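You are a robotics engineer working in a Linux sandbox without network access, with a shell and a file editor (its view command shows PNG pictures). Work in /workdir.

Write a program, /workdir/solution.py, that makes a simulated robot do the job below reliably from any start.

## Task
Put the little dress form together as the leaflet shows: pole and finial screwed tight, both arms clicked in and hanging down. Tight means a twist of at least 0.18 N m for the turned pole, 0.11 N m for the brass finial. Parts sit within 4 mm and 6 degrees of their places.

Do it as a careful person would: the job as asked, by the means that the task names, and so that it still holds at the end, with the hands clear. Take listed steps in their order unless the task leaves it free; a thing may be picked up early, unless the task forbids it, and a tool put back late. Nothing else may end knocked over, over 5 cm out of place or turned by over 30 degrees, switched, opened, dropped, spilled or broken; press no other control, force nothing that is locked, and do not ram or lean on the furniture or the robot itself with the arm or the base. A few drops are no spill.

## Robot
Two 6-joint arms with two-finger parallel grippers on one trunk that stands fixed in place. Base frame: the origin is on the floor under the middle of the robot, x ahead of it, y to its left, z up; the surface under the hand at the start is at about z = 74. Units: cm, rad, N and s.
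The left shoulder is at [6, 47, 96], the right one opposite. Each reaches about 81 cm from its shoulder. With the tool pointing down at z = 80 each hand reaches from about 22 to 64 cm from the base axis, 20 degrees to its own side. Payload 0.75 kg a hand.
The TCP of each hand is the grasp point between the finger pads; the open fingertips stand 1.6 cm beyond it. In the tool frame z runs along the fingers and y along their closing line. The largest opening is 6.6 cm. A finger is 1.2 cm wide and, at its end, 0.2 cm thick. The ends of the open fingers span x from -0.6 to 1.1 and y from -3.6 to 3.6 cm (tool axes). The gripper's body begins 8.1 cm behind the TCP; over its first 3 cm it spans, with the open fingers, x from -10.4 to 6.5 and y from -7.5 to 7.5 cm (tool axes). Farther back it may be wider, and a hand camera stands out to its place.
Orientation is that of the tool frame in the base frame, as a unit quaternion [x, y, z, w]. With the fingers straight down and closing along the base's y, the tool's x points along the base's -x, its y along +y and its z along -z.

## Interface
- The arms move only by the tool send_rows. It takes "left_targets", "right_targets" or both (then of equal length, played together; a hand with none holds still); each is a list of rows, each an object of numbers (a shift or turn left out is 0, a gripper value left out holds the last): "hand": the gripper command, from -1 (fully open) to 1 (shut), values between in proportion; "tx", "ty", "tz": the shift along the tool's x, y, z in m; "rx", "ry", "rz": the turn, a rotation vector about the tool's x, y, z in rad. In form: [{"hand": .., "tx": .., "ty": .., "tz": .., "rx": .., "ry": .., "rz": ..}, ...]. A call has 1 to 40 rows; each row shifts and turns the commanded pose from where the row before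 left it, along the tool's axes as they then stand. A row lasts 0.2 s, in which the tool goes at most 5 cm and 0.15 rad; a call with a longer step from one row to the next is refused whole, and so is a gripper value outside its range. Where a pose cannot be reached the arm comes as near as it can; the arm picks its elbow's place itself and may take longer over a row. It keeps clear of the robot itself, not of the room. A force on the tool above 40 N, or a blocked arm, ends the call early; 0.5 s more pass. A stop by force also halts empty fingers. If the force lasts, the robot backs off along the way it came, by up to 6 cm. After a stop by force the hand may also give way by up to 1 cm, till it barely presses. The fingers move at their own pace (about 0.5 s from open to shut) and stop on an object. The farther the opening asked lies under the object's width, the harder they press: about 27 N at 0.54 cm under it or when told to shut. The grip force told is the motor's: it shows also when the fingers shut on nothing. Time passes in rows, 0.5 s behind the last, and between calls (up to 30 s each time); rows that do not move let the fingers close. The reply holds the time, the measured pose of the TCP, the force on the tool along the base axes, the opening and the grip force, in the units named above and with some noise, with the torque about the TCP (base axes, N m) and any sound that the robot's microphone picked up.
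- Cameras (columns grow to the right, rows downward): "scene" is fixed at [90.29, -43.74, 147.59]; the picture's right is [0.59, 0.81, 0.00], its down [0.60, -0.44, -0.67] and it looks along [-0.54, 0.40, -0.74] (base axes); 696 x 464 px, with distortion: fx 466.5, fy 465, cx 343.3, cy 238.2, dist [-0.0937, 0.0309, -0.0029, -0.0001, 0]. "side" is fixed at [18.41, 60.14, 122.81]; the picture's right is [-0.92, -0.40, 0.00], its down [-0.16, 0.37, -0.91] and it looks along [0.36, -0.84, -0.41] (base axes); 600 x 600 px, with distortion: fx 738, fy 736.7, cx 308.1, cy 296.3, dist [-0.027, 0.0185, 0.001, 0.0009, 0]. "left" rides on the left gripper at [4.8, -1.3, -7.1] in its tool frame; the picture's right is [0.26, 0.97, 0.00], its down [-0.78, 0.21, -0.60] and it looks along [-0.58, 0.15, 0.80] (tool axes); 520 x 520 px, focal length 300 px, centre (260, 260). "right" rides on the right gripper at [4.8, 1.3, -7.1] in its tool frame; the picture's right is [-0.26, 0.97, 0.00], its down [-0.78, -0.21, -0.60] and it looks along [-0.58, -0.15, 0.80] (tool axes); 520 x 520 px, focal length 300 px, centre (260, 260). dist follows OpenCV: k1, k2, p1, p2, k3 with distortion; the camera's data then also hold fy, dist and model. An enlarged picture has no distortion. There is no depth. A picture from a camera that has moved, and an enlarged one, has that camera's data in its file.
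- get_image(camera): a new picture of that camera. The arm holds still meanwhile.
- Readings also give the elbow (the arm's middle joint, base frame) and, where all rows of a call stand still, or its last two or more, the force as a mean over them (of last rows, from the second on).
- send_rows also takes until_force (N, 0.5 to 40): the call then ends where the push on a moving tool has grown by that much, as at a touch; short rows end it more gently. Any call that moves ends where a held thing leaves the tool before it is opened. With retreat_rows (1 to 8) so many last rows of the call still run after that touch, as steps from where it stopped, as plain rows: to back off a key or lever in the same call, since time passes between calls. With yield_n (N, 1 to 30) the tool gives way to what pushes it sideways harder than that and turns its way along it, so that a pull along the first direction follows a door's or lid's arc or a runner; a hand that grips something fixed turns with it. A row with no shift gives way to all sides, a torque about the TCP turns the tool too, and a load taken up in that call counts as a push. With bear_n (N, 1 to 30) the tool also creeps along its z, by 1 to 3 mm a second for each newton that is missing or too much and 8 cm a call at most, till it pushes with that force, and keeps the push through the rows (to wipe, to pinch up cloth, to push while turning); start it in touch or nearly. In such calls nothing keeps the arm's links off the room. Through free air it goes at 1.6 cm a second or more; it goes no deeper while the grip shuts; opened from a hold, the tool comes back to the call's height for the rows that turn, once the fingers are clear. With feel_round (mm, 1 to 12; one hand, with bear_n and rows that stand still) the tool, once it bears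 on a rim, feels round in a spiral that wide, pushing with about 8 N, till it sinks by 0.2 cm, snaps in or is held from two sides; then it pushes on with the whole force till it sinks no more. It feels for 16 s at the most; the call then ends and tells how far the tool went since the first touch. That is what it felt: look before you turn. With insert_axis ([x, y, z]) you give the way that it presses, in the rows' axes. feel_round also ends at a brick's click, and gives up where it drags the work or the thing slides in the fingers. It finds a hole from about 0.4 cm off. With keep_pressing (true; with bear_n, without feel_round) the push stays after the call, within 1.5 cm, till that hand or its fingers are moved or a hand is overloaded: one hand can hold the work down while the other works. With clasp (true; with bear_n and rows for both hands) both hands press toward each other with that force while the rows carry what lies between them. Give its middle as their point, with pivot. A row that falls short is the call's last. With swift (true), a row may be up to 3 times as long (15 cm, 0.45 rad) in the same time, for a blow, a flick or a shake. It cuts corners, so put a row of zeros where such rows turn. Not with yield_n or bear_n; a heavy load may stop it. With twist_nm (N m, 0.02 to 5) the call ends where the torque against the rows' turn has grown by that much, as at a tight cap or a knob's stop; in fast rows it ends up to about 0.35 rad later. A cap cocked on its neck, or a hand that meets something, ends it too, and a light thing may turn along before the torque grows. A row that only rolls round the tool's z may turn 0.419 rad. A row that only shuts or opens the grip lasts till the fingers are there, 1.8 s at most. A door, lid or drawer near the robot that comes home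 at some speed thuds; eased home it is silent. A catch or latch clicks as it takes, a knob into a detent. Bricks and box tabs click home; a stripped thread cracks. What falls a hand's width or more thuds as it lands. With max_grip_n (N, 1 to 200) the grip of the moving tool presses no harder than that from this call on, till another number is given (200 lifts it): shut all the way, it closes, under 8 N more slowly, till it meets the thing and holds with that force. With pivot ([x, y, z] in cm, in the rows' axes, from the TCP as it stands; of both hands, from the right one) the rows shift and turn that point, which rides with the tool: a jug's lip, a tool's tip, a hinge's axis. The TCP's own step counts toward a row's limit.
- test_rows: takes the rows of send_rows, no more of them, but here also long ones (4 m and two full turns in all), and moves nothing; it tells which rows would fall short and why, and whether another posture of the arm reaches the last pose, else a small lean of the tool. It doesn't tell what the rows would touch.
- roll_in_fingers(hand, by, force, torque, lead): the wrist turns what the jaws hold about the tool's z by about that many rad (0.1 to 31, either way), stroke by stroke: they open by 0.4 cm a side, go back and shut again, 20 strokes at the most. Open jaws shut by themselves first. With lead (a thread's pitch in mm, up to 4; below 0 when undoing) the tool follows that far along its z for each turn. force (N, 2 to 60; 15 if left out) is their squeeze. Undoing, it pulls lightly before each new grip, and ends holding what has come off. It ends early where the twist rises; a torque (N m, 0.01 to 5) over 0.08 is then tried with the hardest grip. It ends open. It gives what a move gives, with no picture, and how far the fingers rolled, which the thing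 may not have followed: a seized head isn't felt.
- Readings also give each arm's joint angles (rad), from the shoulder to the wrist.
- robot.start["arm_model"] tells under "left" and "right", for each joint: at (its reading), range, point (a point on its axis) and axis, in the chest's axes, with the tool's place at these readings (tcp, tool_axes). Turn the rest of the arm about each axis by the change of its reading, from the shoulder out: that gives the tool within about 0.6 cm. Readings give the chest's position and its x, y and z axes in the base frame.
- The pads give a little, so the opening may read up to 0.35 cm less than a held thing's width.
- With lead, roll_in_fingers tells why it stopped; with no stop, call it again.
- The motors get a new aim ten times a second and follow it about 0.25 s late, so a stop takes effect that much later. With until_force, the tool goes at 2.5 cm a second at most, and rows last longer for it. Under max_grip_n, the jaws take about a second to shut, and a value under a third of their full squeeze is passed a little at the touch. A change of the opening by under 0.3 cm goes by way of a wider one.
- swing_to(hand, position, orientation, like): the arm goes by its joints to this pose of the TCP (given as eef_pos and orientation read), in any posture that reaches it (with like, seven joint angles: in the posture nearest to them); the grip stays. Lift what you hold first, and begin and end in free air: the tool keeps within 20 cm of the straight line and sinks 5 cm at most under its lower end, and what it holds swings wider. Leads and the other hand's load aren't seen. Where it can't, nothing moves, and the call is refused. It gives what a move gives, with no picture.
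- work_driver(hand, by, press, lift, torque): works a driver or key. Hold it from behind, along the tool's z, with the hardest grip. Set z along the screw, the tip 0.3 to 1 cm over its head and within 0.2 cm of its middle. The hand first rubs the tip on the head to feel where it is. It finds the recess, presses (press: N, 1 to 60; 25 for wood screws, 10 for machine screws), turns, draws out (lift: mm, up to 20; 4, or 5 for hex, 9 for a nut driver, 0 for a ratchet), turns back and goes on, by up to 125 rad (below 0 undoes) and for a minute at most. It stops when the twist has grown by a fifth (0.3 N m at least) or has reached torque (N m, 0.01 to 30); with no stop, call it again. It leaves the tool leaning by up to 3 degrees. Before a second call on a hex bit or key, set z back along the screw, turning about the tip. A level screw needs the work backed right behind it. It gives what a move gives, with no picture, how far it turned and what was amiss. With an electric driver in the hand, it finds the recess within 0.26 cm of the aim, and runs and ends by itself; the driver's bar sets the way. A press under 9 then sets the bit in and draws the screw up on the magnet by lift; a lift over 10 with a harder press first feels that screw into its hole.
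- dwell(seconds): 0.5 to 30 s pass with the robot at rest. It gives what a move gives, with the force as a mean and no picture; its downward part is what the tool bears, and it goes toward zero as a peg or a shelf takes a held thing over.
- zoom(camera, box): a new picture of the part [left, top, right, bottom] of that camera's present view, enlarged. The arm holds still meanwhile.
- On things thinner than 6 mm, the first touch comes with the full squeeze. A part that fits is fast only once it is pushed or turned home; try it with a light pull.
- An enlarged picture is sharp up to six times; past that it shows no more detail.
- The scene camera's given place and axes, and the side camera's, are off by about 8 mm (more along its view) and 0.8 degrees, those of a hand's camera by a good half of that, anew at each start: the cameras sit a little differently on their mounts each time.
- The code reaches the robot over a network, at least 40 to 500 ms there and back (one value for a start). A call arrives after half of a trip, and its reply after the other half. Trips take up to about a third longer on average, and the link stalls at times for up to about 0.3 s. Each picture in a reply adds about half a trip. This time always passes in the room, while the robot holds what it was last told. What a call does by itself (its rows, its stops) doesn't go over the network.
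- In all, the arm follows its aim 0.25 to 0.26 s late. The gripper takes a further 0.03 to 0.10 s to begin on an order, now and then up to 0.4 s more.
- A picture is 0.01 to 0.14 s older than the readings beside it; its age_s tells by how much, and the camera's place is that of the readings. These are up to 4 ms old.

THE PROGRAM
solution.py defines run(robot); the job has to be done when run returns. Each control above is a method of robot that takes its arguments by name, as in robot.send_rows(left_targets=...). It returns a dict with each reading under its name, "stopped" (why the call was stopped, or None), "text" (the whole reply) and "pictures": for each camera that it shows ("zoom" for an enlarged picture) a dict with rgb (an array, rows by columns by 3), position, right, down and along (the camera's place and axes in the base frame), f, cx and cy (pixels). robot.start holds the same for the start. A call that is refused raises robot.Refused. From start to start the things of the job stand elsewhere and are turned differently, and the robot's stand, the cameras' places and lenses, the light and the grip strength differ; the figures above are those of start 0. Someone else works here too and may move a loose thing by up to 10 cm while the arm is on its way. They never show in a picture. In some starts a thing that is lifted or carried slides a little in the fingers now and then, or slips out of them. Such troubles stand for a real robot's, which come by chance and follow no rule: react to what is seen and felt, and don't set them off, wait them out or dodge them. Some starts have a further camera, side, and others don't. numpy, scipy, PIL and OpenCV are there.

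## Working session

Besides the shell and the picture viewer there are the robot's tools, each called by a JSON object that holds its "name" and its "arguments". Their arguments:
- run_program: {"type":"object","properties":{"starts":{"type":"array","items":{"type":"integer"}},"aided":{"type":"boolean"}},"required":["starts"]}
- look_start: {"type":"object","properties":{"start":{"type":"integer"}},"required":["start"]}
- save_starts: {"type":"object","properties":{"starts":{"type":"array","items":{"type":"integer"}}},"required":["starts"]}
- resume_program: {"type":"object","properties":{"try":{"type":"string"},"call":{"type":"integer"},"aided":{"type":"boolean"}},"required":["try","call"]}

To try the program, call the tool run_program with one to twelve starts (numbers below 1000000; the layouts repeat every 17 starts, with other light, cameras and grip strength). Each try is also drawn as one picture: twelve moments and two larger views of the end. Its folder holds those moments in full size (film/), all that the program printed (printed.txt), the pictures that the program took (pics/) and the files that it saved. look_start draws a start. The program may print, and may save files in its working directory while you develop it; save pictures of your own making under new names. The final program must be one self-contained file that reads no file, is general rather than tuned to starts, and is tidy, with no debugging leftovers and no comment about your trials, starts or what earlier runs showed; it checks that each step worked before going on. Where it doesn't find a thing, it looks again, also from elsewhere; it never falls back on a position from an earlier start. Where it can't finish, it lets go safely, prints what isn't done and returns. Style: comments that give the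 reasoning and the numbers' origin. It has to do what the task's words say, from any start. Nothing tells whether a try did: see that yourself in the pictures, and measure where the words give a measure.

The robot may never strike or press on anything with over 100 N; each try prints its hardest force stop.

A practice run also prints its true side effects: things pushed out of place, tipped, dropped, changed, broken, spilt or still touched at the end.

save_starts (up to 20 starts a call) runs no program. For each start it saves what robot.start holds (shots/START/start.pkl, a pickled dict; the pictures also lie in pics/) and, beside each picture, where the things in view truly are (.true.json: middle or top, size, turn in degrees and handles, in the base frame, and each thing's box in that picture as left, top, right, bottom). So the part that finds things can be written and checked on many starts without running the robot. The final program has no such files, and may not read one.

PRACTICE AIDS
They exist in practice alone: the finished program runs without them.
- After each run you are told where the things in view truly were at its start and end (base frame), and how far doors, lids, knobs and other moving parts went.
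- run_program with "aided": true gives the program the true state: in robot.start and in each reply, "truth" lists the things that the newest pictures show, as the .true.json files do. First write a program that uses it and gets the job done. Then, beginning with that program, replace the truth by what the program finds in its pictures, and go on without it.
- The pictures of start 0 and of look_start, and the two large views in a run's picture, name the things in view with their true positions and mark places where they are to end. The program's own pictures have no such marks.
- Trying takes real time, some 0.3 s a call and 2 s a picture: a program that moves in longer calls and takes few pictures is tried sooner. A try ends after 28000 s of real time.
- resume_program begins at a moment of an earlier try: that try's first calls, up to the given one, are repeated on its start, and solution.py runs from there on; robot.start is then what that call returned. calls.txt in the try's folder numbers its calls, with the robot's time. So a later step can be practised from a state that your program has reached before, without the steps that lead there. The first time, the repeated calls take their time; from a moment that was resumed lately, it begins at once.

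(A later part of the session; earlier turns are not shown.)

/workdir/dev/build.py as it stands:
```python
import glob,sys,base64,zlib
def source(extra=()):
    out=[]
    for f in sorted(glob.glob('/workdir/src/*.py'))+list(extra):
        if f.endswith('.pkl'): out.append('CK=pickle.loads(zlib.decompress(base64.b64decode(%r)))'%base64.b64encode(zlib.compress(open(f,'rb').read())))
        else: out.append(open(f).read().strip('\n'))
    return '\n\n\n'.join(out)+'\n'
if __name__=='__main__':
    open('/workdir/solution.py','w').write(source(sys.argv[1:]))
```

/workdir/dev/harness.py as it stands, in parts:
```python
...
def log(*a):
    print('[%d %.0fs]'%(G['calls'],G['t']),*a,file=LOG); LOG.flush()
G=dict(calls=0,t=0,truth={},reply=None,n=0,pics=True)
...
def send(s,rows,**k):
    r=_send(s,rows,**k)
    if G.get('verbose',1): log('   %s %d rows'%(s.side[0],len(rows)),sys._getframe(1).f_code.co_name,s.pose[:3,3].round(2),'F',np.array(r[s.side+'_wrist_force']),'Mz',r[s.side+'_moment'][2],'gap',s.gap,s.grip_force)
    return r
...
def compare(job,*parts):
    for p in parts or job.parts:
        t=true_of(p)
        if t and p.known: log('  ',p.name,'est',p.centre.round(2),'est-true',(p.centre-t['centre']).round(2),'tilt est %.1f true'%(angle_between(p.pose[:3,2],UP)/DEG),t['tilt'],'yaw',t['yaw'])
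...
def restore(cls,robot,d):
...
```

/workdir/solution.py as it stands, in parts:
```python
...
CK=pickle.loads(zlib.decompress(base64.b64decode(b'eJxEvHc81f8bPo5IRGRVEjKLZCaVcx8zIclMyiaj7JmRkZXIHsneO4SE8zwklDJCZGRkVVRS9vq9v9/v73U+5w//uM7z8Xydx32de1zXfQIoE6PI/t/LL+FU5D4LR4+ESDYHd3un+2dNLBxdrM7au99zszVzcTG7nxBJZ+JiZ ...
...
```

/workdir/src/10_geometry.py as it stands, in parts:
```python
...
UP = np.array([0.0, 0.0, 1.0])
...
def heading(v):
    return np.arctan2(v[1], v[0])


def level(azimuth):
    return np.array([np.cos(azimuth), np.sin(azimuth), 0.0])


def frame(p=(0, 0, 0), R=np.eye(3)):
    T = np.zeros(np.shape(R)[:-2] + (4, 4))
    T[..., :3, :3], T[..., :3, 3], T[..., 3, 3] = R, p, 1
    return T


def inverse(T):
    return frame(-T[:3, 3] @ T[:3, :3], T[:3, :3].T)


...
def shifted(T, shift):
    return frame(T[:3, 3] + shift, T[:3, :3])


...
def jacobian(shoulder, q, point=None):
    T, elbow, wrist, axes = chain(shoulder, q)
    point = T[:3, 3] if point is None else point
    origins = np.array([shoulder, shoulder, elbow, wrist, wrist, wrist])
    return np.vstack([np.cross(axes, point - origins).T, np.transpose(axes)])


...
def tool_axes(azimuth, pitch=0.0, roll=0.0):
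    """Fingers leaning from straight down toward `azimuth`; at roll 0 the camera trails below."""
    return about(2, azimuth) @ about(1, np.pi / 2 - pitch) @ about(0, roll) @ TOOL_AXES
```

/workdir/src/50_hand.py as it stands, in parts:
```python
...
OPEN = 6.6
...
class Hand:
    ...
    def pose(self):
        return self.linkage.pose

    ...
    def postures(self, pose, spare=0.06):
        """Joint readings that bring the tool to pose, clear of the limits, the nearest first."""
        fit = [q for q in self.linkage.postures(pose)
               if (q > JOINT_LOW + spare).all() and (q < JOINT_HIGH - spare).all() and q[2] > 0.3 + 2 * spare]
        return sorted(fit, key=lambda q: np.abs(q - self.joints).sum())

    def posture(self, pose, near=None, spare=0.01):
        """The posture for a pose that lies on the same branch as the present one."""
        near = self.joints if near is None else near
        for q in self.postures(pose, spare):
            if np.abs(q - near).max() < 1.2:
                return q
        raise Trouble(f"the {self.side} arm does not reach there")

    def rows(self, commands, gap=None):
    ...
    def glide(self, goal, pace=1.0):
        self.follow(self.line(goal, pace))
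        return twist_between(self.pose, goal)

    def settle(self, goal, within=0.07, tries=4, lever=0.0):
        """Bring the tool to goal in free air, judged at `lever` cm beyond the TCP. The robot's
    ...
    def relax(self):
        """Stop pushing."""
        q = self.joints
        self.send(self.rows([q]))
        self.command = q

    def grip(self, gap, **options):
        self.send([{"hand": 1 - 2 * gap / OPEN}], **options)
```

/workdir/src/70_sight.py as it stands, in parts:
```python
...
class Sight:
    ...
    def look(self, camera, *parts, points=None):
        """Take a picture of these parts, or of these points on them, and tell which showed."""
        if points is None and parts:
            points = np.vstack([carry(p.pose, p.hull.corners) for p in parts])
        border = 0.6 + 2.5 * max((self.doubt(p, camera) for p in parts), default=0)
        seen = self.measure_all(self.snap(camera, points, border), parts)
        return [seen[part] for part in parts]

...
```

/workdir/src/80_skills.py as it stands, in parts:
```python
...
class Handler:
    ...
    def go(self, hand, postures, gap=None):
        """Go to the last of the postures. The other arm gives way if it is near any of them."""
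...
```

View /workdir/start0/pics/000_scene.png

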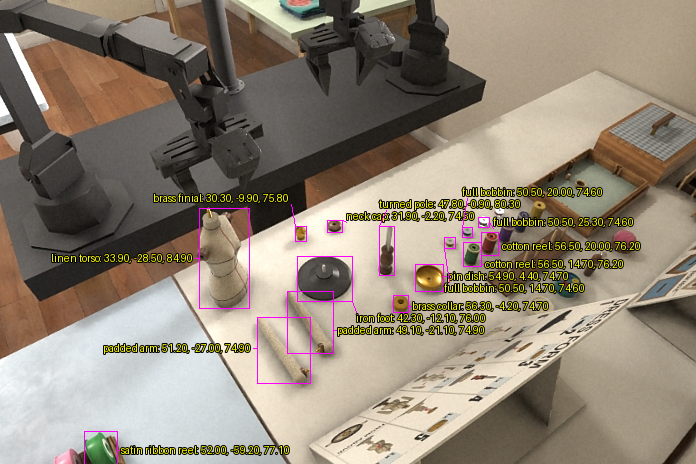

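```bash
cd /workdir && cat runs/012_start0/log.txt | tail -80; ls runs/012_start0; cat runs/012_start0/printed.txt | tail; head -c 1500 shots/0/pics/*scene*.true.json
```

```text
[29 0s] cpu 0.07513097699999999 1.1000512138522234 right [ 0.587  1.057  0.873  0.413  1.621 -2.294] [ 1.064  1.122  0.743 -0.006  0.817  0.066]
[30 87s]    r 31 rows follow [ 45.04 -12.71  82.36] F [-8.3 -4.9  0.3] Mz 0.0 gap 6.6 0.0
[31 87s] v031_right f589 foot 0.94/2/0.9 d[0.09 0.12 0.1 ], cap 0.99/0/0.9, finial 0.94/0/0.9
[32 88s]    r 1 rows grip [ 45.02 -12.82  82.3 ] F [0.1 1.6 1.3] Mz 0.03 gap 2.81 0.1
[33 90s]    r 8 rows follow [ 43.53 -12.63  78.85] F [ 3.4  2.4 -0.9] Mz 0.04 gap 2.81 0.0
[34 90s] v034_right f482 foot 0.94/1/0.8, finial 0.94/0/0.5
[35 92s]    r 6 rows follow [ 42.6  -12.2   78.24] F [-2.3 -1.7  0. ] Mz -0.03 gap 2.81 0.1
[36 94s]    r 5 rows follow [ 42.74 -12.11  78.15] F [2.9 2.4 3.5] Mz 0.01 gap 2.82 0.4
[37 95s]    r 5 rows follow [ 42.74 -12.1   78.15] F [2.4 0.9 3.1] Mz 0.03 gap 2.82 0.5
[38 96s]    r 1 rows grip [ 42.79 -12.2   78.15] F [-1.3 -2.1  2.3] Mz 0.0 gap 0.53 26.6
[39 99s]    r 8 rows follow [ 42.63 -12.46  79.72] F [ 8.1  5.4 -8.6] Mz -0.02 gap 0.53 27.2
[40 100s]    r 6 rows follow [ 42.7  -12.35  80.98] F [ 3.2  1.4 -8.9] Mz -0.03 gap 0.53 26.5
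[41 100s] v041_right f415 foot 0.97/0/0.6
[41 100s]    iron foot est [ 42.2  -12.16  78.83] est-true [0.   0.04 0.03] tilt est 0.2 true 0 yaw -92.0
[43 113s]    r 55 rows follow [37.57 12.29 81.09] F [ -7.1 -10.6  -6.2] Mz 0.0 gap 0.53 27.1
[44 113s] v044_right f438 foot 0.95/1/0.6
[45 116s]    r 7 rows follow [37.93 12.45 78.6 ] F [-2.3 -3.6 -6.8] Mz 0.01 gap 0.53 27.4
[46 117s]    r 5 rows follow [37.84 12.49 78.61] F [ 3.8  6.5 -8.2] Mz 0.02 gap 0.53 27.6
[47 119s]    r 5 rows follow [37.65 12.41 78.41] F [ 2.8  6.4 -9.5] Mz -0.03 gap 0.53 26.8
[48 120s]    r 1 rows push [37.65 12.47 78.44] F [ 0.   1.2 -6.4] Mz -0.03 gap 0.53 26.6
[49 120s]    r 1 rows push [37.66 12.56 78.51] F [-3.9 -5.4 -5.4] Mz -0.04 gap 0.53 27.0
[50 121s]    r 1 rows grip [37.86 12.94 79.07] F [-0.4 -1.6 -0.5] Mz -0.07 gap 1.73 0.0
[51 124s]    r 8 rows follow [36.76 10.87 83.46] F [ 4.3  8.  -0.8] Mz 0.02 gap 1.73 0.0
[52 124s] v052_right f559 foot 0.97/2/0.8 d[ 0.04 -0.05  0.11]
[52 124s] True
[52 124s]    iron foot est [37.96 13.   76.  ] est-true [-0.14 -0.1   0.  ] tilt est 0.0 true 0 yaw 165.0
[53 125s] CHECKPOINT foot 53
[53 125s] 0.8826638028945384 left [-0.662  1.138  0.722 -0.194  0.984  0.527] [-0.734  0.525  1.875 -0.406  0.482  0.852]
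[54 133s]    r 37 rows follow [ 33.23 -39.1  111.08] F [ 1.2 -0.3  1.8] Mz 0.03 gap 1.73 0.1
[55 140s]    l 31 rows follow [54.49  6.56 80.42] F [-7.3  5.1  0.6] Mz 0.04 gap 6.6 0.1
[56 140s] v056_left f940 dish 0.93/12/1.0 d[-0.2   0.03  0.2 ], collar 0.98/1/0.1
[57 142s]    l 5 rows follow [54.15  6.45 79.98] F [ 4.9 -2.5 -1.5] Mz -0.05 gap 6.6 0.0
[58 143s]    l 1 rows grip [54.14  6.45 80.  ] F [ 3.7 -3.1 -2.5] Mz -0.02 gap 6.6 0.0
[59 145s]    l 7 rows follow [54.64  5.39 78.21] F [-4.9  3.4  0.6] Mz -0.03 gap 6.6 0.1
[60 145s] v060_left f804 dish 0.94/2/1.0, collar 0.91/2/0.2
[61 147s]    l 7 rows follow [54.89  4.8  76.33] F [-8.3  6.7  1.3] Mz -0.01 gap 6.6 0.0
[62 149s]    l 5 rows follow [54.84  4.71 75.84] F [-8.7  6.6  1.8] Mz 0.08 gap 6.6 0.0
[63 150s]    l 5 rows follow [54.94  4.7  75.84] F [ 5.1 -3.1  2.5] Mz -0.12 gap 6.6 0.1
[64 152s]    l 1 rows grip [54.84  4.75 75.92] F [-1.4  1.2  0.6] Mz 0.01 gap 5.47 26.7
[65 154s]    l 8 rows follow [54.4   5.06 77.71] F [ 1.6 -1.6 -2.5] Mz -0.03 gap 5.47 26.6
[66 156s]    l 6 rows follow [54.91  4.58 79.27] F [ 3.2 -3.2 -2.3] Mz 0.0 gap 5.47 26.8
[67 156s] v067_left f593 collar 0.80/1/0.4, dish 0.90/0/0.9
[67 156s]    pin dish est [55.04  4.4  78.02] est-true [-0.06  0.2  -0.08] tilt est 0.9 true 1 yaw 69.0
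[68 162s]    l 22 rows follow [37.97 13.4  82.53] F [ 1.6 -1.  -1.7] Mz -0.02 gap 5.47 27.2
[69 163s]    l 6 rows follow [37.94 13.24 81.27] F [ 0.   0.6 -0.6] Mz -0.03 gap 5.47 26.9
[70 165s]    l 5 rows follow [37.65 13.39 80.72] F [-0.5  1.  -0.5] Mz 0.0 gap 5.47 26.6
[71 165s] v071_left f446 dish 0.89/1/0.9, foot 0.93/3/0.5 d[0.13 0.17 0.05], pole 0.94/1/0.3
[72 173s]    r 34 rows follow [28.98  3.45 88.13] F [ 0.  -0.8  0.2] Mz -0.02 gap 6.6 0.1
[72 173s] aim True
[73 173s] v073_right f1609 foot 0.91/4/0.3 d[-0.05 -0.08  0.12], dish 0.95/6/0.6 d[-0.04 -0.14  0.02]
[73 173s] rel [0.32 0.14 4.75] sd [0.024 0.024 0.027 0.003 0.003 0.054] inhand [0.36 0.03 1.9 ] [-0.337 -0.    -0.942]
[73 173s]    pin dish est [37.7  13.06 79.38] est-true [-0.1   0.06 -0.12] tilt est 0.5 true 0 yaw 60.0
[73 173s]    iron foot est [38.03 13.11 76.  ] est-true [-0.07  0.01  0.  ] tilt est 0.0 true 0 yaw 165.0
[74 174s]    l 5 rows follow [37.88 13.28 80.09] F [ 0.3  0.6 -1.7] Mz -0.02 gap 5.47 26.6
[75 176s]    l 5 rows follow [37.78 13.5  79.96] F [-0.2 -0.7 -2.3] Mz 0.04 gap 5.47 26.6
[76 178s]    l 5 rows follow [38.03 13.41 80.13] F [ 0.5  0.3 -1.5] Mz -0.05 gap 5.47 26.6
[77 179s]    l 5 rows follow [37.91 13.35 80.11] F [ 1.7 -1.6 -2.3] Mz 0.07 gap 5.47 26.2
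[77 179s] settle 0.1144905514593816
[78 179s] v078_right f1642 foot 0.92/2/0.3, dish 0.94/3/0.6
[78 179s] rel [0.03 0.05 4.21] sd [0.035 0.033 0.034 0.003 0.003 0.054] inhand [0.36 0.02 1.9 ] [-0.337 -0.001 -0.942]
[78 179s]    pin dish est [38.   13.08 78.84] est-true [-0.    0.08 -0.06] tilt est 0.2 true 0 yaw 60.0
[78 179s]    iron foot est [38.03 13.11 76.  ] est-true [-0.07  0.01  0.  ] tilt est 0.0 true 0 yaw 165.0
[79 181s] CHECKPOINT dishhover 79
[80 181s]    l 1 rows push [37.91 13.19 80.11] F [-1.7  0.5  1.2] Mz 0.0 gap 5.47 26.9
[81 182s]    l 1 rows push [37.93 13.17 79.9 ] F [-1.4  0.8  2. ] Mz 0.01 gap 5.47 26.9
[82 183s]    l 1 rows push [38.01 13.21 79.81] F [-3.1  3.7  6.4] Mz 0.01 gap 5.47 26.3
[82 183s] push 0.3075997592586913
[83 183s] v083_right f1139 foot 0.95/1/0.7, dish 0.93/10/0.6
[83 183s]    pin dish est [38.11 12.91 78.54] est-true [-0.09  0.01 -0.06] tilt est 0.6 true 0 yaw 60.0
[83 183s]    iron foot est [38.04 13.1  76.  ] est-true [-0.06  0.    0.  ] tilt est 0.0 true 0 yaw 165.0
[83 183s] rel [-0.12  0.18  3.91]
[84 184s]    l 1 rows grip [38.03 13.22 79.71] F [-0.9  1.6  1.8] Mz 0.04 gap 6.6 0.1
[85 187s]    l 8 rows follow [37.35 14.95 83.65] F [ 0.5 -0.4 -1.1] Mz -0.01 gap 6.6 0.0
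[86 187s] v086_right f1115 foot 0.97/1/0.6, dish 0.96/0/1.0
[86 187s]    pin dish est [38.03 13.09 76.85] est-true [-0.07 -0.01 -0.05] tilt est 0.0 true 0 yaw 62.0
[86 187s]    iron foot est [38.04 13.1  76.  ] est-true [-0.06 -0.    0.  ] tilt est 0.0 true 0 yaw 165.0
[86 187s] rel [-0.01  0.01  2.22]
[87 188s] CHECKPOINT dish 87
calls.txt
ck_dish.pkl
ck_dishhover.pkl
ck_foot.pkl
film
film.png
log.txt
pics
printed.txt
solution.py
v031_right.jpg
v034_right.jpg
v041_right.jpg
v044_right.jpg
v052_right.jpg
v056_left.jpg
v060_left.jpg
v067_left.jpg
v071_left.jpg
v073_right.jpg
v078_right.jpg
v083_right.jpg
v086_right.jpg
{"time_s": 0.0, "things": [{"name": "iron foot", "centre": [42.3, -12.1, 76.0], "size": [11.0, 11.0, 4.0], "yaw": -92.0, "tilt": 0, "foot_top_z": [74.0, 78.0], "box": [297, 256, 352, 301]}, {"name": "pin dish", "centre": [54.9, 4.4, 74.7], "size": [5.6, 5.6, 1.4], "yaw": 68.0, "tilt": 0, "foot_top_z": [74.0, 75.4], "box": [415, 264, 443, 291]}, {"name": "brass collar", "centre": [56.3, -4.2, 74.7], "size": [3.0, 3.0, 1.4], "yaw": 36.0, "tilt": 0, "foot_top_z": [74.0, 75.4], "box": [393, 295, 408, 312]}, {"name": "linen torso", "centre": [33.9, -28.5, 84.9], "size": [9.2, 6.9, 21.9], "yaw": 128.0, "tilt": 0, "foot_top_z": [74.0, 95.9], "box": [199, 208, 249, 308]}, {"name": "neck cap", "centre": [31.9, -2.2, 74.5], "size": [3.1, 3.1, 1.0], "yaw": -25.0, "tilt": 0, "foot_top_z": [74.0, 75.0], "box": [327, 220, 342, 232]}, {"name": "padded arm", "centre": [51.2, -27.0, 74.9], "size": [2.0, 15.5, 3.6], "yaw": -5.0, "tilt": 90, "foot_top_z": [73.7, 76.1], "box": [257, 317, 310, 383]}, {"name": "padded arm", "centre": [49.1, -21.1, 74.9], "size": [2.0, 15.5, 3.6], "yaw": -180.0, "tilt": 90, "foot_top_z": [73.7, 76.1], "box": [287, 291, 333, 353]}, {"name": "turned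 pole", "centre": [47.8, -0.9, 80.3], "size": [2.8, 2.8, 12.6], "yaw": -90.0, "tilt": 0, "foot_top_z": [74.0, 86.6], "box": [379, 226, 394, 275]}, {"name": "brass finial", "centre": [30.3, -9.9, 75.8], "size": [2.5, 2.5, 3.6], "yaw": -157.0, "tilt": 0, "foot_top_z": [74.0, 77.6], "box": [295, 226, 306, 241]}, {"name": "ful
```

```bash
cd /workdir && cat > dev/e4.py <<'EOF'
def main(robot):
    job=restore(Handler,robot,CK);S=job.sight;job.room.leaflet_x=lambda y:62.
    h=job.left;p=job.dish;o=job.right
    def see():
        S.look(o.camera,p,job.foot);compare(job,p,job.foot);log('rel',(inverse(job.foot.pose)@p.pose)[:3,3].round(2),'inhand',p.local[:3,3].round(2),p.local[:3,2].round(3))
    h.glide(shifted(h.pose,[0.15,0.25,0.2]));see()
    down=h.pose[:3,:3].T@-UP
    r=h.send([{}]*3,bear_n=8,feel_round=5,insert_axis=[float(v) for v in down]);see()
    log(r['text'])
    h.send([{}]*3);see()
    h.grip(OPEN);see()
EOF
python3 dev/build.py dev/harness.py runs/012_start0/ck_dishhover.pkl dev/e4.py
```

```text
(no output)
```

{"name": "resume_program", "arguments": {"try": "012_start0", "call": 79, "aided": true}}

```text
start 0: the program ran to its end; ended at 200 s after 8 calls; force stops 0; side effects: none; picture: runs/013_start0/film.png
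truly, at the start (base frame, cm): iron foot middle [42.3, -12.1, 76.0], turned -92.0 degrees; pin dish middle [54.9, 4.4, 74.7], turned 68.0 degrees; brass collar middle [56.3, -4.2, 74.7], turned 36.0 degrees; linen torso middle [33.9, -28.5, 84.9], turned 128.0 degrees; neck cap middle [31.9, -2.2, 74.5], turned -25.0 degrees; padded arm middle [51.2, -27.0, 74.9], turned -5.0 degrees; padded arm middle [49.1, -21.1, 74.9], turned -180.0 degrees; turned pole middle [47.8, -0.9, 80.3], turned -90.0 degrees; brass finial middle [30.3, -9.9, 75.8], turned -157.0 degrees; full bobbin middle [50.5, 14.7, 74.6], turned -90.0 degrees; full bobbin middle [50.5, 20.0, 74.6], turned -90.0 degrees; cotton reel middle [56.5, 14.7, 76.2], turned -90.0 degrees; satin ribbon reel middle [52.0, -59.2, 77.1], turned 155.0 degrees; cotton reel middle [56.5, 20.0, 76.2], turned -90.0 degrees; full bobbin middle [50.5, 25.3, 74.6], turned -90.0 degrees
truly, at the end (base frame, cm): iron foot middle [38.1, 13.1, 76.0], turned 165.0 degrees; pin dish middle [41.6, 8.9, 75.3], turned 73.0 degrees; brass collar middle [56.3, -4.2, 74.7], turned 36.0 degrees; linen torso middle [33.9, -28.5, 84.9], turned 128.0 degrees; neck cap middle [31.9, -2.2, 74.5], turned -25.0 degrees; padded arm middle [51.2, -27.0, 74.9], turned -5.0 degrees; padded arm middle [49.1, -21.1, 74.9], turned -180.0 degrees; turned pole middle [47.8, -0.9, 80.3], turned -90.0 degrees; brass finial middle [30.3, -9.9, 75.8], turned -157.0 degrees; full bobbin middle [50.5, 14.7, 74.6], turned -90.0 degrees; full bobbin middle [50.5, 20.0, 74.6], turned -90.0 degrees; full bobbin middle [50.5, 25.3, 74.6], turned -90.0 degrees; cotton reel middle [56.5, 14.7, 76.2], turned -90.0 degrees; cotton reel middle [56.5,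 20.0, 76.2], turned -90.0 degrees; full bobbin middle [50.5, 30.6, 74.6], turned -90.0 degrees; cotton reel middle [56.5, 25.3, 76.2], turned -90.0 degrees
```

```bash
cd /workdir && cat runs/013_start0/log.txt | cut -c1-900; ls runs/013_start0
```

```text
[80 182s]    l 5 rows follow [38.1  13.6  80.32] F [ 2.4 -2.3 -2. ] Mz 0.0 gap 5.47 27.1
[81 182s] v081_right f1131 foot 0.95/1/0.8, dish 0.93/1/0.6
[81 182s]    pin dish est [38.2  13.32 79.03] est-true [-0.    0.02 -0.07] tilt est 0.3 true 0 yaw 60.0
[81 182s]    iron foot est [38.03 13.1  76.  ] est-true [-0.07  0.    0.  ] tilt est 0.0 true 0 yaw 165.0
[81 182s] rel [-0.1  -0.24  4.4 ] inhand [0.36 0.02 1.91] [-0.336 -0.001 -0.942]
[82 197s] TEXT send_rows {'bear_n': 8, 'feel_round': 5, 'insert_axis': [0.34042268739426507, -0.0014961255073138795, 0.9402713201601615]} t: 196.8 | left joints allow a turn about the tool's z of: [2.094, -3.84] | the left tool went since the first touch: [0.35, -0.9, -1.07] | stopped in row 3 (left hand): it sank and bears again, or is held from two sides; the commanded pose is now the measured one
[82 197s]    l 3 rows main [38.82 12.36 78.82] F [-0.3 -1.2  1.6] Mz 0.02 gap 5.47 27.5
[83 197s] v083_right f1139 foot 0.95/1/0.6, dish 0.23/2/0.6
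[83 197s]    pin dish est [38.97 12.03 77.55] est-true [-0.13  0.33 -0.05] tilt est 3.1 true 47 yaw 51.0
[83 197s]    iron foot est [38.03 13.1  76.  ] est-true [-0.07  0.    0.  ] tilt est 0.0 true 0 yaw 165.0
[83 197s] rel [-1.2   0.82  2.92] inhand [0.36 0.02 1.91] [-0.336 -0.001 -0.942]
[83 197s] t: 196.8
left_eef_pos: [38.81, 12.45, 78.77]
left_orientation: [0.574, 0.796, -0.112, 0.157]
left_wrist_force: [-0.3, -1.2, 1.6]
left_mean force: [0.29, -1.06, 7.69]
left_moment: [-0.1, -0.01, 0.02]
left_finger_gap: 5.47
left_grasp_force: 27.5
left_joint angles: [0.733, 0.525, 0.0, 1.855, 0.436, 0.456, -0.88]
left_elbow: [21.01, 33.49, 118.98]
right_eef_pos: [30.19, 2.55, 87.55]
right_orientation: [-0.356, 0.907, 0.104, 0.202]
right_wrist_force: [0.4, -0.4, 1.4]
right_mean force: [-0.4, -0.45, 0.04]
right_moment: [-0.04, 0.03, -0.02]
right_finger_gap: 6.6
right_grasp_force: 0.0
right_joint angles: [1.166, 0.517, 0.0, 1.529, -0.223, 0.672, 0.562]
right_elbow: [13.89, -28.59, 119.2]
left joints allow a turn about the tool's z of: [2.094, -3.84]
the left tool went since the first touch: [0.35, -0.9, -1.07]
chest position: [0.01, -0.01, 95.98]
chest axes: [[1.0, 0.0, 0.0], [0.0, 1.0, 0.0], [0.0, 0.0, 1.0]]
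stopped in row 3 (left hand): it sank and bears again, or is held from two sides; the commanded pose is now the measured one
[84 198s]    l 3 rows main [38.83 12.36 78.83] F [ 0.3 -0.9  0.1] Mz 0.0 gap 5.47 27.0
[85 198s] v085_right f1131 foot 0.95/1/0.6, dish 0.21/2/0.6
[85 198s]    pin dish est [38.98 12.03 77.56] est-true [-0.12  0.33 -0.04] tilt est 3.2 true 47 yaw 51.0
[85 198s]    iron foot est [38.03 13.1  76.  ] est-true [-0.07  0.    0.  ] tilt est 0.0 true 0 yaw 165.0
[85 198s] rel [-1.22  0.82  2.93] inhand [0.36 0.02 1.91] [-0.336 -0.001 -0.942]
[86 200s]    l 1 rows grip [38.74 12.41 78.79] F [-0.1 -1.  -1.1] Mz -0.03 gap 6.6 0.0
[87 200s] v087_right f1131 foot 0.78/1/0.5, dish 0.16/1/0.6
[87 200s]    pin dish est [38.89 12.09 77.52] est-true [-2.71  3.19  2.22] tilt est 2.8 true 15 yaw 73.0
[87 200s]    iron foot est [38.03 13.1  76.  ] est-true [-0.07  0.    0.  ] tilt est 0.0 true 0 yaw 165.0
[87 200s] rel [-1.11  0.79  2.89] inhand [0.36 0.02 1.91] [-0.336 -0.001 -0.942]
calls.txt
film
film.png
log.txt
pics
printed.txt
solution.py
v081_right.jpg
v083_right.jpg
v085_right.jpg
v087_right.jpg
```

```bash
cd /workdir
cat > dev/e4.py <<'EOF'
def main(robot):
    job=restore(Handler,robot,CK);S=job.sight;job.room.leaflet_x=lambda y:62.
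    h=job.left;p=job.dish;o=job.right;G['verbose']=0
    job.room.go(o,np.array([0.3,-0.45,1.9,0,1.35,0]))
    rad=level(heading(h.pose[:3,3]-h.shoulder));A=np.array([rad,np.cross(UP,rad),UP])
    for z in (86,109):
        top=frame([38,13,z],tool_axes(heading(rad)))
        job.room.go(h,h.postures(top)[0]);log(z,h.joints,np.linalg.solve(jacobian(h.shoulder,h.joints),[0,0,-1,0,0,0])*1e3)
        for variant in 'ABAB':
            h.settle(top,.1,2);log(variant,A@(h.pose[:3,3]-top[:3,3]))
            way=np.zeros(6)
            for k in range(1,9):
                g=shifted(top,-UP*.25*k);q0=h.joints
                if variant=='A': h.glide(g)
                else:
                    q=h.posture(g);d=q-h.joints
                    new=np.where(np.abs(d)>np.where(d*way>0,0,1.2e-3),np.sign(d),way)
                    c=h.command+np.where(d*new>0,d,0)+(new-way)*h.BAND/2;way=new
                    h.send(h.rows([c])+[{}]);h.command=c
                log('  ',(10*A@(h.pose[:3,3]-g[:3,3])).round(1),((h.joints-q0)*1e3).round(1),((h.joints-h.posture(g))*1e3).round(1))
            if variant=='B': h.relax()
EOF
python3 dev/build.py dev/harness.py runs/012_start0/ck_dishhover.pkl dev/e4.py
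```

```text
(no output)
```

{"name": "resume_program", "arguments": {"try": "012_start0", "call": 79, "aided": true}}

```text
start 0: the program ran to its end; ended at 311 s after 87 calls; force stops 0; side effects: df dish is still touched; picture: runs/014_start0/film.png
truly, at the start (base frame, cm): iron foot middle [42.3, -12.1, 76.0], turned -92.0 degrees; pin dish middle [54.9, 4.4, 74.7], turned 68.0 degrees; brass collar middle [56.3, -4.2, 74.7], turned 36.0 degrees; linen torso middle [33.9, -28.5, 84.9], turned 128.0 degrees; neck cap middle [31.9, -2.2, 74.5], turned -25.0 degrees; padded arm middle [51.2, -27.0, 74.9], turned -5.0 degrees; padded arm middle [49.1, -21.1, 74.9], turned -180.0 degrees; turned pole middle [47.8, -0.9, 80.3], turned -90.0 degrees; brass finial middle [30.3, -9.9, 75.8], turned -157.0 degrees; full bobbin middle [50.5, 14.7, 74.6], turned -90.0 degrees; full bobbin middle [50.5, 20.0, 74.6], turned -90.0 degrees; cotton reel middle [56.5, 14.7, 76.2], turned -90.0 degrees; satin ribbon reel middle [52.0, -59.2, 77.1], turned 155.0 degrees; cotton reel middle [56.5, 20.0, 76.2], turned -90.0 degrees; full bobbin middle [50.5, 25.3, 74.6], turned -90.0 degrees
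truly, at the end (base frame, cm): iron foot middle [38.1, 13.1, 76.0], turned 165.0 degrees; pin dish middle [38.2, 13.0, 105.5], turned 87.0 degrees; brass collar middle [56.3, -4.2, 74.7], turned 36.0 degrees; linen torso middle [33.9, -28.5, 84.9], turned 128.0 degrees; neck cap middle [31.9, -2.2, 74.5], turned -25.0 degrees; padded arm middle [51.2, -27.0, 74.9], turned -5.0 degrees; padded arm middle [49.1, -21.1, 74.9], turned -180.0 degrees; turned pole middle [47.8, -0.9, 80.3], turned -90.0 degrees; brass finial middle [30.3, -9.9, 75.8], turned -157.0 degrees; full bobbin middle [50.5, 14.7, 74.6], turned -90.0 degrees; full bobbin middle [50.5, 20.0, 74.6], turned -90.0 degrees; cotton reel middle [56.5, 14.7, 76.2], turned -90.0 degrees; cotton reel middle [56.5, 20.0, 76.2], turned -90.0 degrees; full bobbin middle [50.5, 25.3, 74.6], turned -90.0 degrees; cotton reel middle [56.5, 25.3, 76.2], turned -90.0 degrees; full bobbin middle [50.5, 30.6, 74.6], turned -90.0 degrees
```

```bash
cd /workdir && cat runs/014_start0/log.txt | cut -c1-200
```

```text
[81 192s] 86 [-0.813  0.505  1.526  0.011  1.114 -0.071] [  0.     14.929  11.311   0.138 -26.238  -0.314]
[83 195s] A [ 0.133 -0.045 -0.012]
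[84 196s]    [-2.1 -1.7 -1.5] [ 0.1 -0.1 14.7 -7.3 -7.6  7. ] [-1.2 -1.4  8.1 -6.3 -2.7  6.3]
[85 198s]    [ 0.4 -0.5  2.4] [ -0.    2.6 -10.    7.    3.2  -5. ] [-1.3 -2.6 -4.5  0.6  7.   1.3]
[86 200s]    [0.8 0.1 1.3] [  1.3   3.8   7.   -0.  -15.9  -1.7] [ 0.1 -2.6 -0.2  0.6 -2.4 -0.4]
[87 201s]    [-1.4  0.2  0.3] [ 0.   3.1  7.6  0.5 -3.3 -0.1] [ 0.1 -3.4  4.8  1.1  0.8 -0.5]
[88 203s]    [ 1.2 -0.1 -1.1] [-0.5 12.3 -7.  -0.6 -8.2 -0.1] [-0.4  5.  -4.7  0.5 -1.  -0.6]
[89 205s]    [ 2.   0.2 -0.2] [  0.7  -0.4   6.6  -0.2 -15.    1.4] [ 0.3  0.7 -0.5  0.3 -9.6  0.8]
[90 206s]    [-1.1  0.4 -0.3] [-0.2  4.4  2.   1.7  9.6 -5.8] [ 0.1  1.1 -0.8  1.9  6.4 -5.1]
[91 208s]    [-0.6  0.5  0.2] [  0.    1.8   4.4   0.3 -11.5   5.6] [ 0.1 -1.2  1.3  2.2  1.3  0.5]
[93 212s] B [ 0.33  -0.037  0.186]
[94 213s]    [-1.6  0.5 -0.1] [ 0.3 -0.1 16.8  3.8 -3.4 -0.7] [ 0.  -2.6  4.9  2.4  1.  -0.7]
[95 214s]    [1.6 0.3 2.8] [ 0.5  1.9 -4.8 -2.  -8.8  0.7] [ 0.5 -4.5 -2.6  0.4 -1.2 -0. ]
[96 215s]    [-0.  -0.6  0.9] [-0.3  4.   9.4 -4.3 -9.8 -0.1] [ 0.2 -4.4  4.2 -3.9 -4.5 -0.2]
[97 216s]    [-0.7 -0.3 -0.9] [-0.1 10.4 -2.   2.1  1.3  3.6] [ 0.   2.1 -0.4 -1.8  3.3  3.5]
[98 217s]    [ 0.4  0.9 -0.2] [ 0.3  4.2 -0.3  6.  -7.4 -7. ] [ 0.4  2.3 -3.2  4.2  2.3 -3.5]
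[99 218s]    [1.2 0.2 0.9] [ -0.2   0.8   3.7  -3.8 -10.9   6.5] [ 0.2 -0.9 -1.9  0.4 -2.2  3. ]
[100 219s]    [ 0.3 -0.3  0.5] [ 0.   3.6  4.9 -2.5 -5.6 -3.6] [ 0.2 -1.3  0.6 -2.1 -1.5 -0.6]
[101 220s]    [-0.3 -0.2 -0.2] [-0.2  6.2  1.   0.8 -2.6 -0.8] [ 0.   0.8 -0.7 -1.3  2.3 -1.4]
[104 224s] A [-0.123 -0.006 -0.027]
[105 226s]    [ 1.3 -0.1  2.3] [  0.1   0.7  -1.7  -0.2 -10.3   5.7] [ 0.3 -4.2 -1.3 -1.  -2.3  3.5]
[106 227s]    [0.4 0.3 2.7] [-0.   3.8  1.2  2.   0.7 -7.1] [ 0.2 -4.3 -2.8  1.   4.9 -3.6]
[107 229s]    [0.8 0.4 0.7] [ 0.   9.5  0.5  0.8 -7.7  8.4] [ 0.3  1.4 -5.   1.7  3.7  4.8]
[108 230s]    [ 1.5 -0.6  0.5] [  0.1   2.    6.7  -6.  -16.   -2.8] [ 0.4 -0.5 -0.9 -4.3 -5.9  2. ]
[109 232s]    [-1.2  0.5 -1.3] [-0.4  6.9  3.8  7.   3.1 -7.2] [-0.   2.5  0.4  2.7  3.7 -5.3]
[110 234s]    [ 0.5 -0.6 -0.1] [  0.1   2.5   0.6  -6.  -10.8   9.1] [ 0.   1.  -1.4 -3.3 -0.7  3.8]
[111 235s]    [1.  0.8 1.3] [ 0.2  2.4 -0.1  7.3 -3.8 -5.5] [ 0.3 -0.6 -3.8  4.   1.9 -1.6]
[112 237s]    [ 2.8 -0.3  1.8] [  0.2   3.6   1.3  -6.7 -13.2  -0.1] [ 0.5 -1.  -4.8 -2.7 -5.  -1.8]
[114 240s] B [ 0.28  -0.028 -0.039]
[115 241s]    [0.5 0.7 1.2] [-0.3 -2.7  8.1  6.2 -0.7  0.3] [ 0.1 -1.2 -2.3  3.6  1.9 -1.4]
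[116 242s]    [0.5 0.1 2.5] [-0.1 -0.3  5.  -3.2 -8.2 -0.3] [ 0.1 -5.3 -0.   0.4  0.3 -1.7]
[117 243s]    [-0.7 -0.8  1.4] [ 0.1  3.   8.3 -5.7 -9.2  8.5] [ 0.2 -6.2  5.6 -5.3 -2.5  6.8]
[118 244s]    [-0.6 -0.1 -0.9] [-0.1 10.3  0.1  4.3 -6.6 -5.4] [ 0.1  0.1  3.2 -1.  -2.6  1.4]
[119 245s]    [-0.1  0.7 -0.6] [-0.1  6.  -2.4  4.7 -1.5 -6.9] [ 0.   2.2 -1.7  3.7  2.3 -5.5]
[120 246s]    [1.3 0.2 1.4] [ 0.2  0.7  0.6 -3.  -8.8  5.2] [ 0.2 -1.1 -3.5  0.7 -0.1 -0.3]
[121 247s]    [-0.5  0.1 -0.5] [ -0.4   1.8  13.4   0.  -14.7   0.1] [-0.1 -3.3  7.6  0.7 -8.4 -0.2]
[122 248s]    [-1.8  0.2 -1.4] [ 0.  10.  -4.5  0.9  8.4  0.7] [-0.1  2.7  0.8  1.7  6.4  0.5]
[124 254s] 109 [-0.818  0.427  0.879  0.009  1.84  -0.072] [  0.    -13.514  56.369  -0.11  -42.853  -0.415]
[126 257s] A [ 0.079 -0.055 -0.218]
[127 259s]    [-0.1 -0.2  2.1] [ 1.1 -4.6  1.3 -0.6  0.5  0.5] [-0.  -2.1 -3.7 -0.8  1.1 -0.7]
[128 260s]    [-2.1 -0.5  0.4] [ 0.1 -3.8 20.4 -1.8 -4.7 -0.2] [ 0.  -2.6  2.8 -2.7  7.  -0.9]
[129 262s]    [-0.3  0.2  1.9] [ -0.2  -0.    3.6   4.3 -11.2   0.4] [-0.2  0.5 -7.3  1.6  6.4 -0.5]
[130 264s]    [ 2.   0.4 -0.4] [  0.2  -0.3  16.9   0.4 -22.3   0.1] [ 0.   3.1 -3.7  2.  -5.6 -0.4]
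[131 265s]    [ 0.2  0.1 -3.1] [ -0.1  -5.8  27.2  -1.4 -12.8  -0.3] [-0.   0.1 10.6  0.6 -8.2 -0.7]
[132 267s]    [ 0.1  0.1 -0.1] [-0.1 -1.  -0.1  0.4  0.  -0. ] [-0.2  1.7 -2.3  1.   2.  -0.7]
[133 269s]    [-0.2  0.2  1.6] [ 0.1 -3.1  7.5  0.  -5.4  0. ] [-0.1  1.1 -7.2  1.1  6.5 -0.7]
[134 270s]    [ 0.4  0.2 -0.9] [  0.   -2.1  20.5  -0.  -18.6  -0.1] [-0.   1.2  1.1  1.  -2.2 -0.8]
[136 274s] B [ 0.199  0.021 -0.021]
[137 275s]    [ 0.2  0.  -3. ] [ -0.2  -5.5  27.4  -0.4 -11.   -0.2] [-0.   5.   2.5  0.3  0.6 -0.5]
[138 276s]    [0.6 0.2 0.4] [ 0.2 -5.2  5.  -0.  -8.2  0.1] [ 0.2  3.1 -6.4  0.3  3.1 -0.4]
[139 277s]    [-0.2  0.3 -0.7] [  0.9  -7.   23.9  -1.3 -15.7   0.2] [ 1.1 -0.9  3.9 -1.  -2.1 -0.2]
[140 278s]    [-0.3  0.3  0.6] [ 0.  -1.8  6.8 -0.  -5.2 -0. ] [ 1.1  0.2 -2.6 -1.   3.1 -0.2]
[141 279s]    [ 0.7  0.3 -0.1] [ -0.2  -0.4  11.7   0.4 -12.5  -0.1] [ 0.9  2.6 -3.9 -0.6  0.8 -0.3]
[142 280s]    [ 0.8  0.3 -0.5] [ 0.1 -1.3 12.  -0.4 -9.5 -0. ] [ 1.   3.9 -4.6 -1.   1.5 -0.3]
[143 281s]    [-1.   0.3 -0.4] [  0.   -9.9  24.1  -0.  -13.2  -0. ] [ 1.  -3.5  7.  -1.  -1.7 -0.4]
[144 282s]    [ 0.5  0.1 -1.1] [ -0.5  -1.3  12.8   0.2 -17.6  -0.3] [ 0.6 -2.5  7.5 -0.8 -9.5 -0.6]
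[147 286s] A [ 0.204  0.061 -0.032]
[148 288s]    [ 1.8  0.3 -5.5] [ -0.   -3.9  32.9  -1.8 -21.1   0.6] [  0.8   4.9  11.1  -0.6 -12.6  -0.3]
[149 289s]    [-1.8  0.   1.5] [ -0.5 -10.6   1.5  -0.1  10.2  -0.2] [ 0.3 -2.4 -1.3 -0.7  8.3 -0.5]
[150 291s]    [ 0.8 -0.   0.8] [ -0.1  -0.4  11.7  -0.1 -20.7  -0.1] [ 0.2  0.3 -3.3 -0.8 -2.  -0.6]
[151 292s]    [-2.3 -0.1  0.5] [-0.1 -5.7 18.9  0.1  0.1 -0.1] [ 0.2 -2.5  2.4 -0.7  8.5 -0.6]
[152 294s]    [-1.5  0.7  0.2] [  0.4  -0.4  10.    3.  -10.6   0.5] [ 0.6 -0.1 -0.6  2.3  8.1 -0.1]
[153 296s]    [ 2.4 -0.7 -0.4] [  0.1  -0.4  11.3  -7.4 -27.6  -0.8] [ 0.7  2.1 -2.  -5.1 -9.4 -0.9]
[154 297s]    [ 0.1  0.7 -1.2] [ 0.3 -0.7 12.2  6.4  2.7  4.1] [ 1.   3.9 -2.2  1.3  3.2  3.1]
[155 299s]    [-0.2  0.6  0.8] [ -0.2  -6.8  12.4   0.  -11.1  -5.9] [ 0.8 -0.6 -2.   1.3  2.  -2.7]
[157 302s] B [-0.157  0.054  0.123]
[158 303s]    [ 0.9 -0.  -0.3] [  0.2   2.9   9.1  -3.4 -16.1  -0.4] [ 0.9  1.6 -1.6 -2.2 -2.7  0.6]
[159 304s]    [ 0.3  0.8 -1.1] [ 0.   0.2 11.2  4.  -3.7  0.5] [ 0.9  5.1 -4.4  1.9  4.2  1.1]
[160 305s]    [ 0.7  0.9 -1.8] [ -0.2  -0.6  12.1   0.8 -10.   -0. ] [ 0.7  7.6 -5.9  2.7  4.7  1.1]
[161 306s]    [-0.1  0.7  0.5] [ -0.5 -11.   18.3   0.2 -14.3  -0.3] [ 0.3 -0.4 -0.8  3.   0.8  0.8]
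[162 307s]    [ 0.2 -0.8  0.1] [ 0.6 -0.8 11.  -8.8 -9.4  0.6] [ 0.8  1.6 -2.9 -5.9  1.6  1.4]
[163 308s]    [-0.6  0.6 -0.7] [ -0.1 -11.6  29.5   7.  -22.6  -0.7] [  0.7  -7.3  14.    1.1 -11.    0.7]
[164 309s]    [-0.7  1.3  1.7] [ 0.2  1.  -1.2  3.4  2.1 -1.5] [ 0.9 -3.9  0.3  4.6  1.1 -0.8]
[165 310s]    [0.7 0.8 0.9] [  0.1   0.3  10.9  -2.9 -14.5  -0.3] [ 1.1 -1.3 -1.   1.6 -3.5 -1.1]
```

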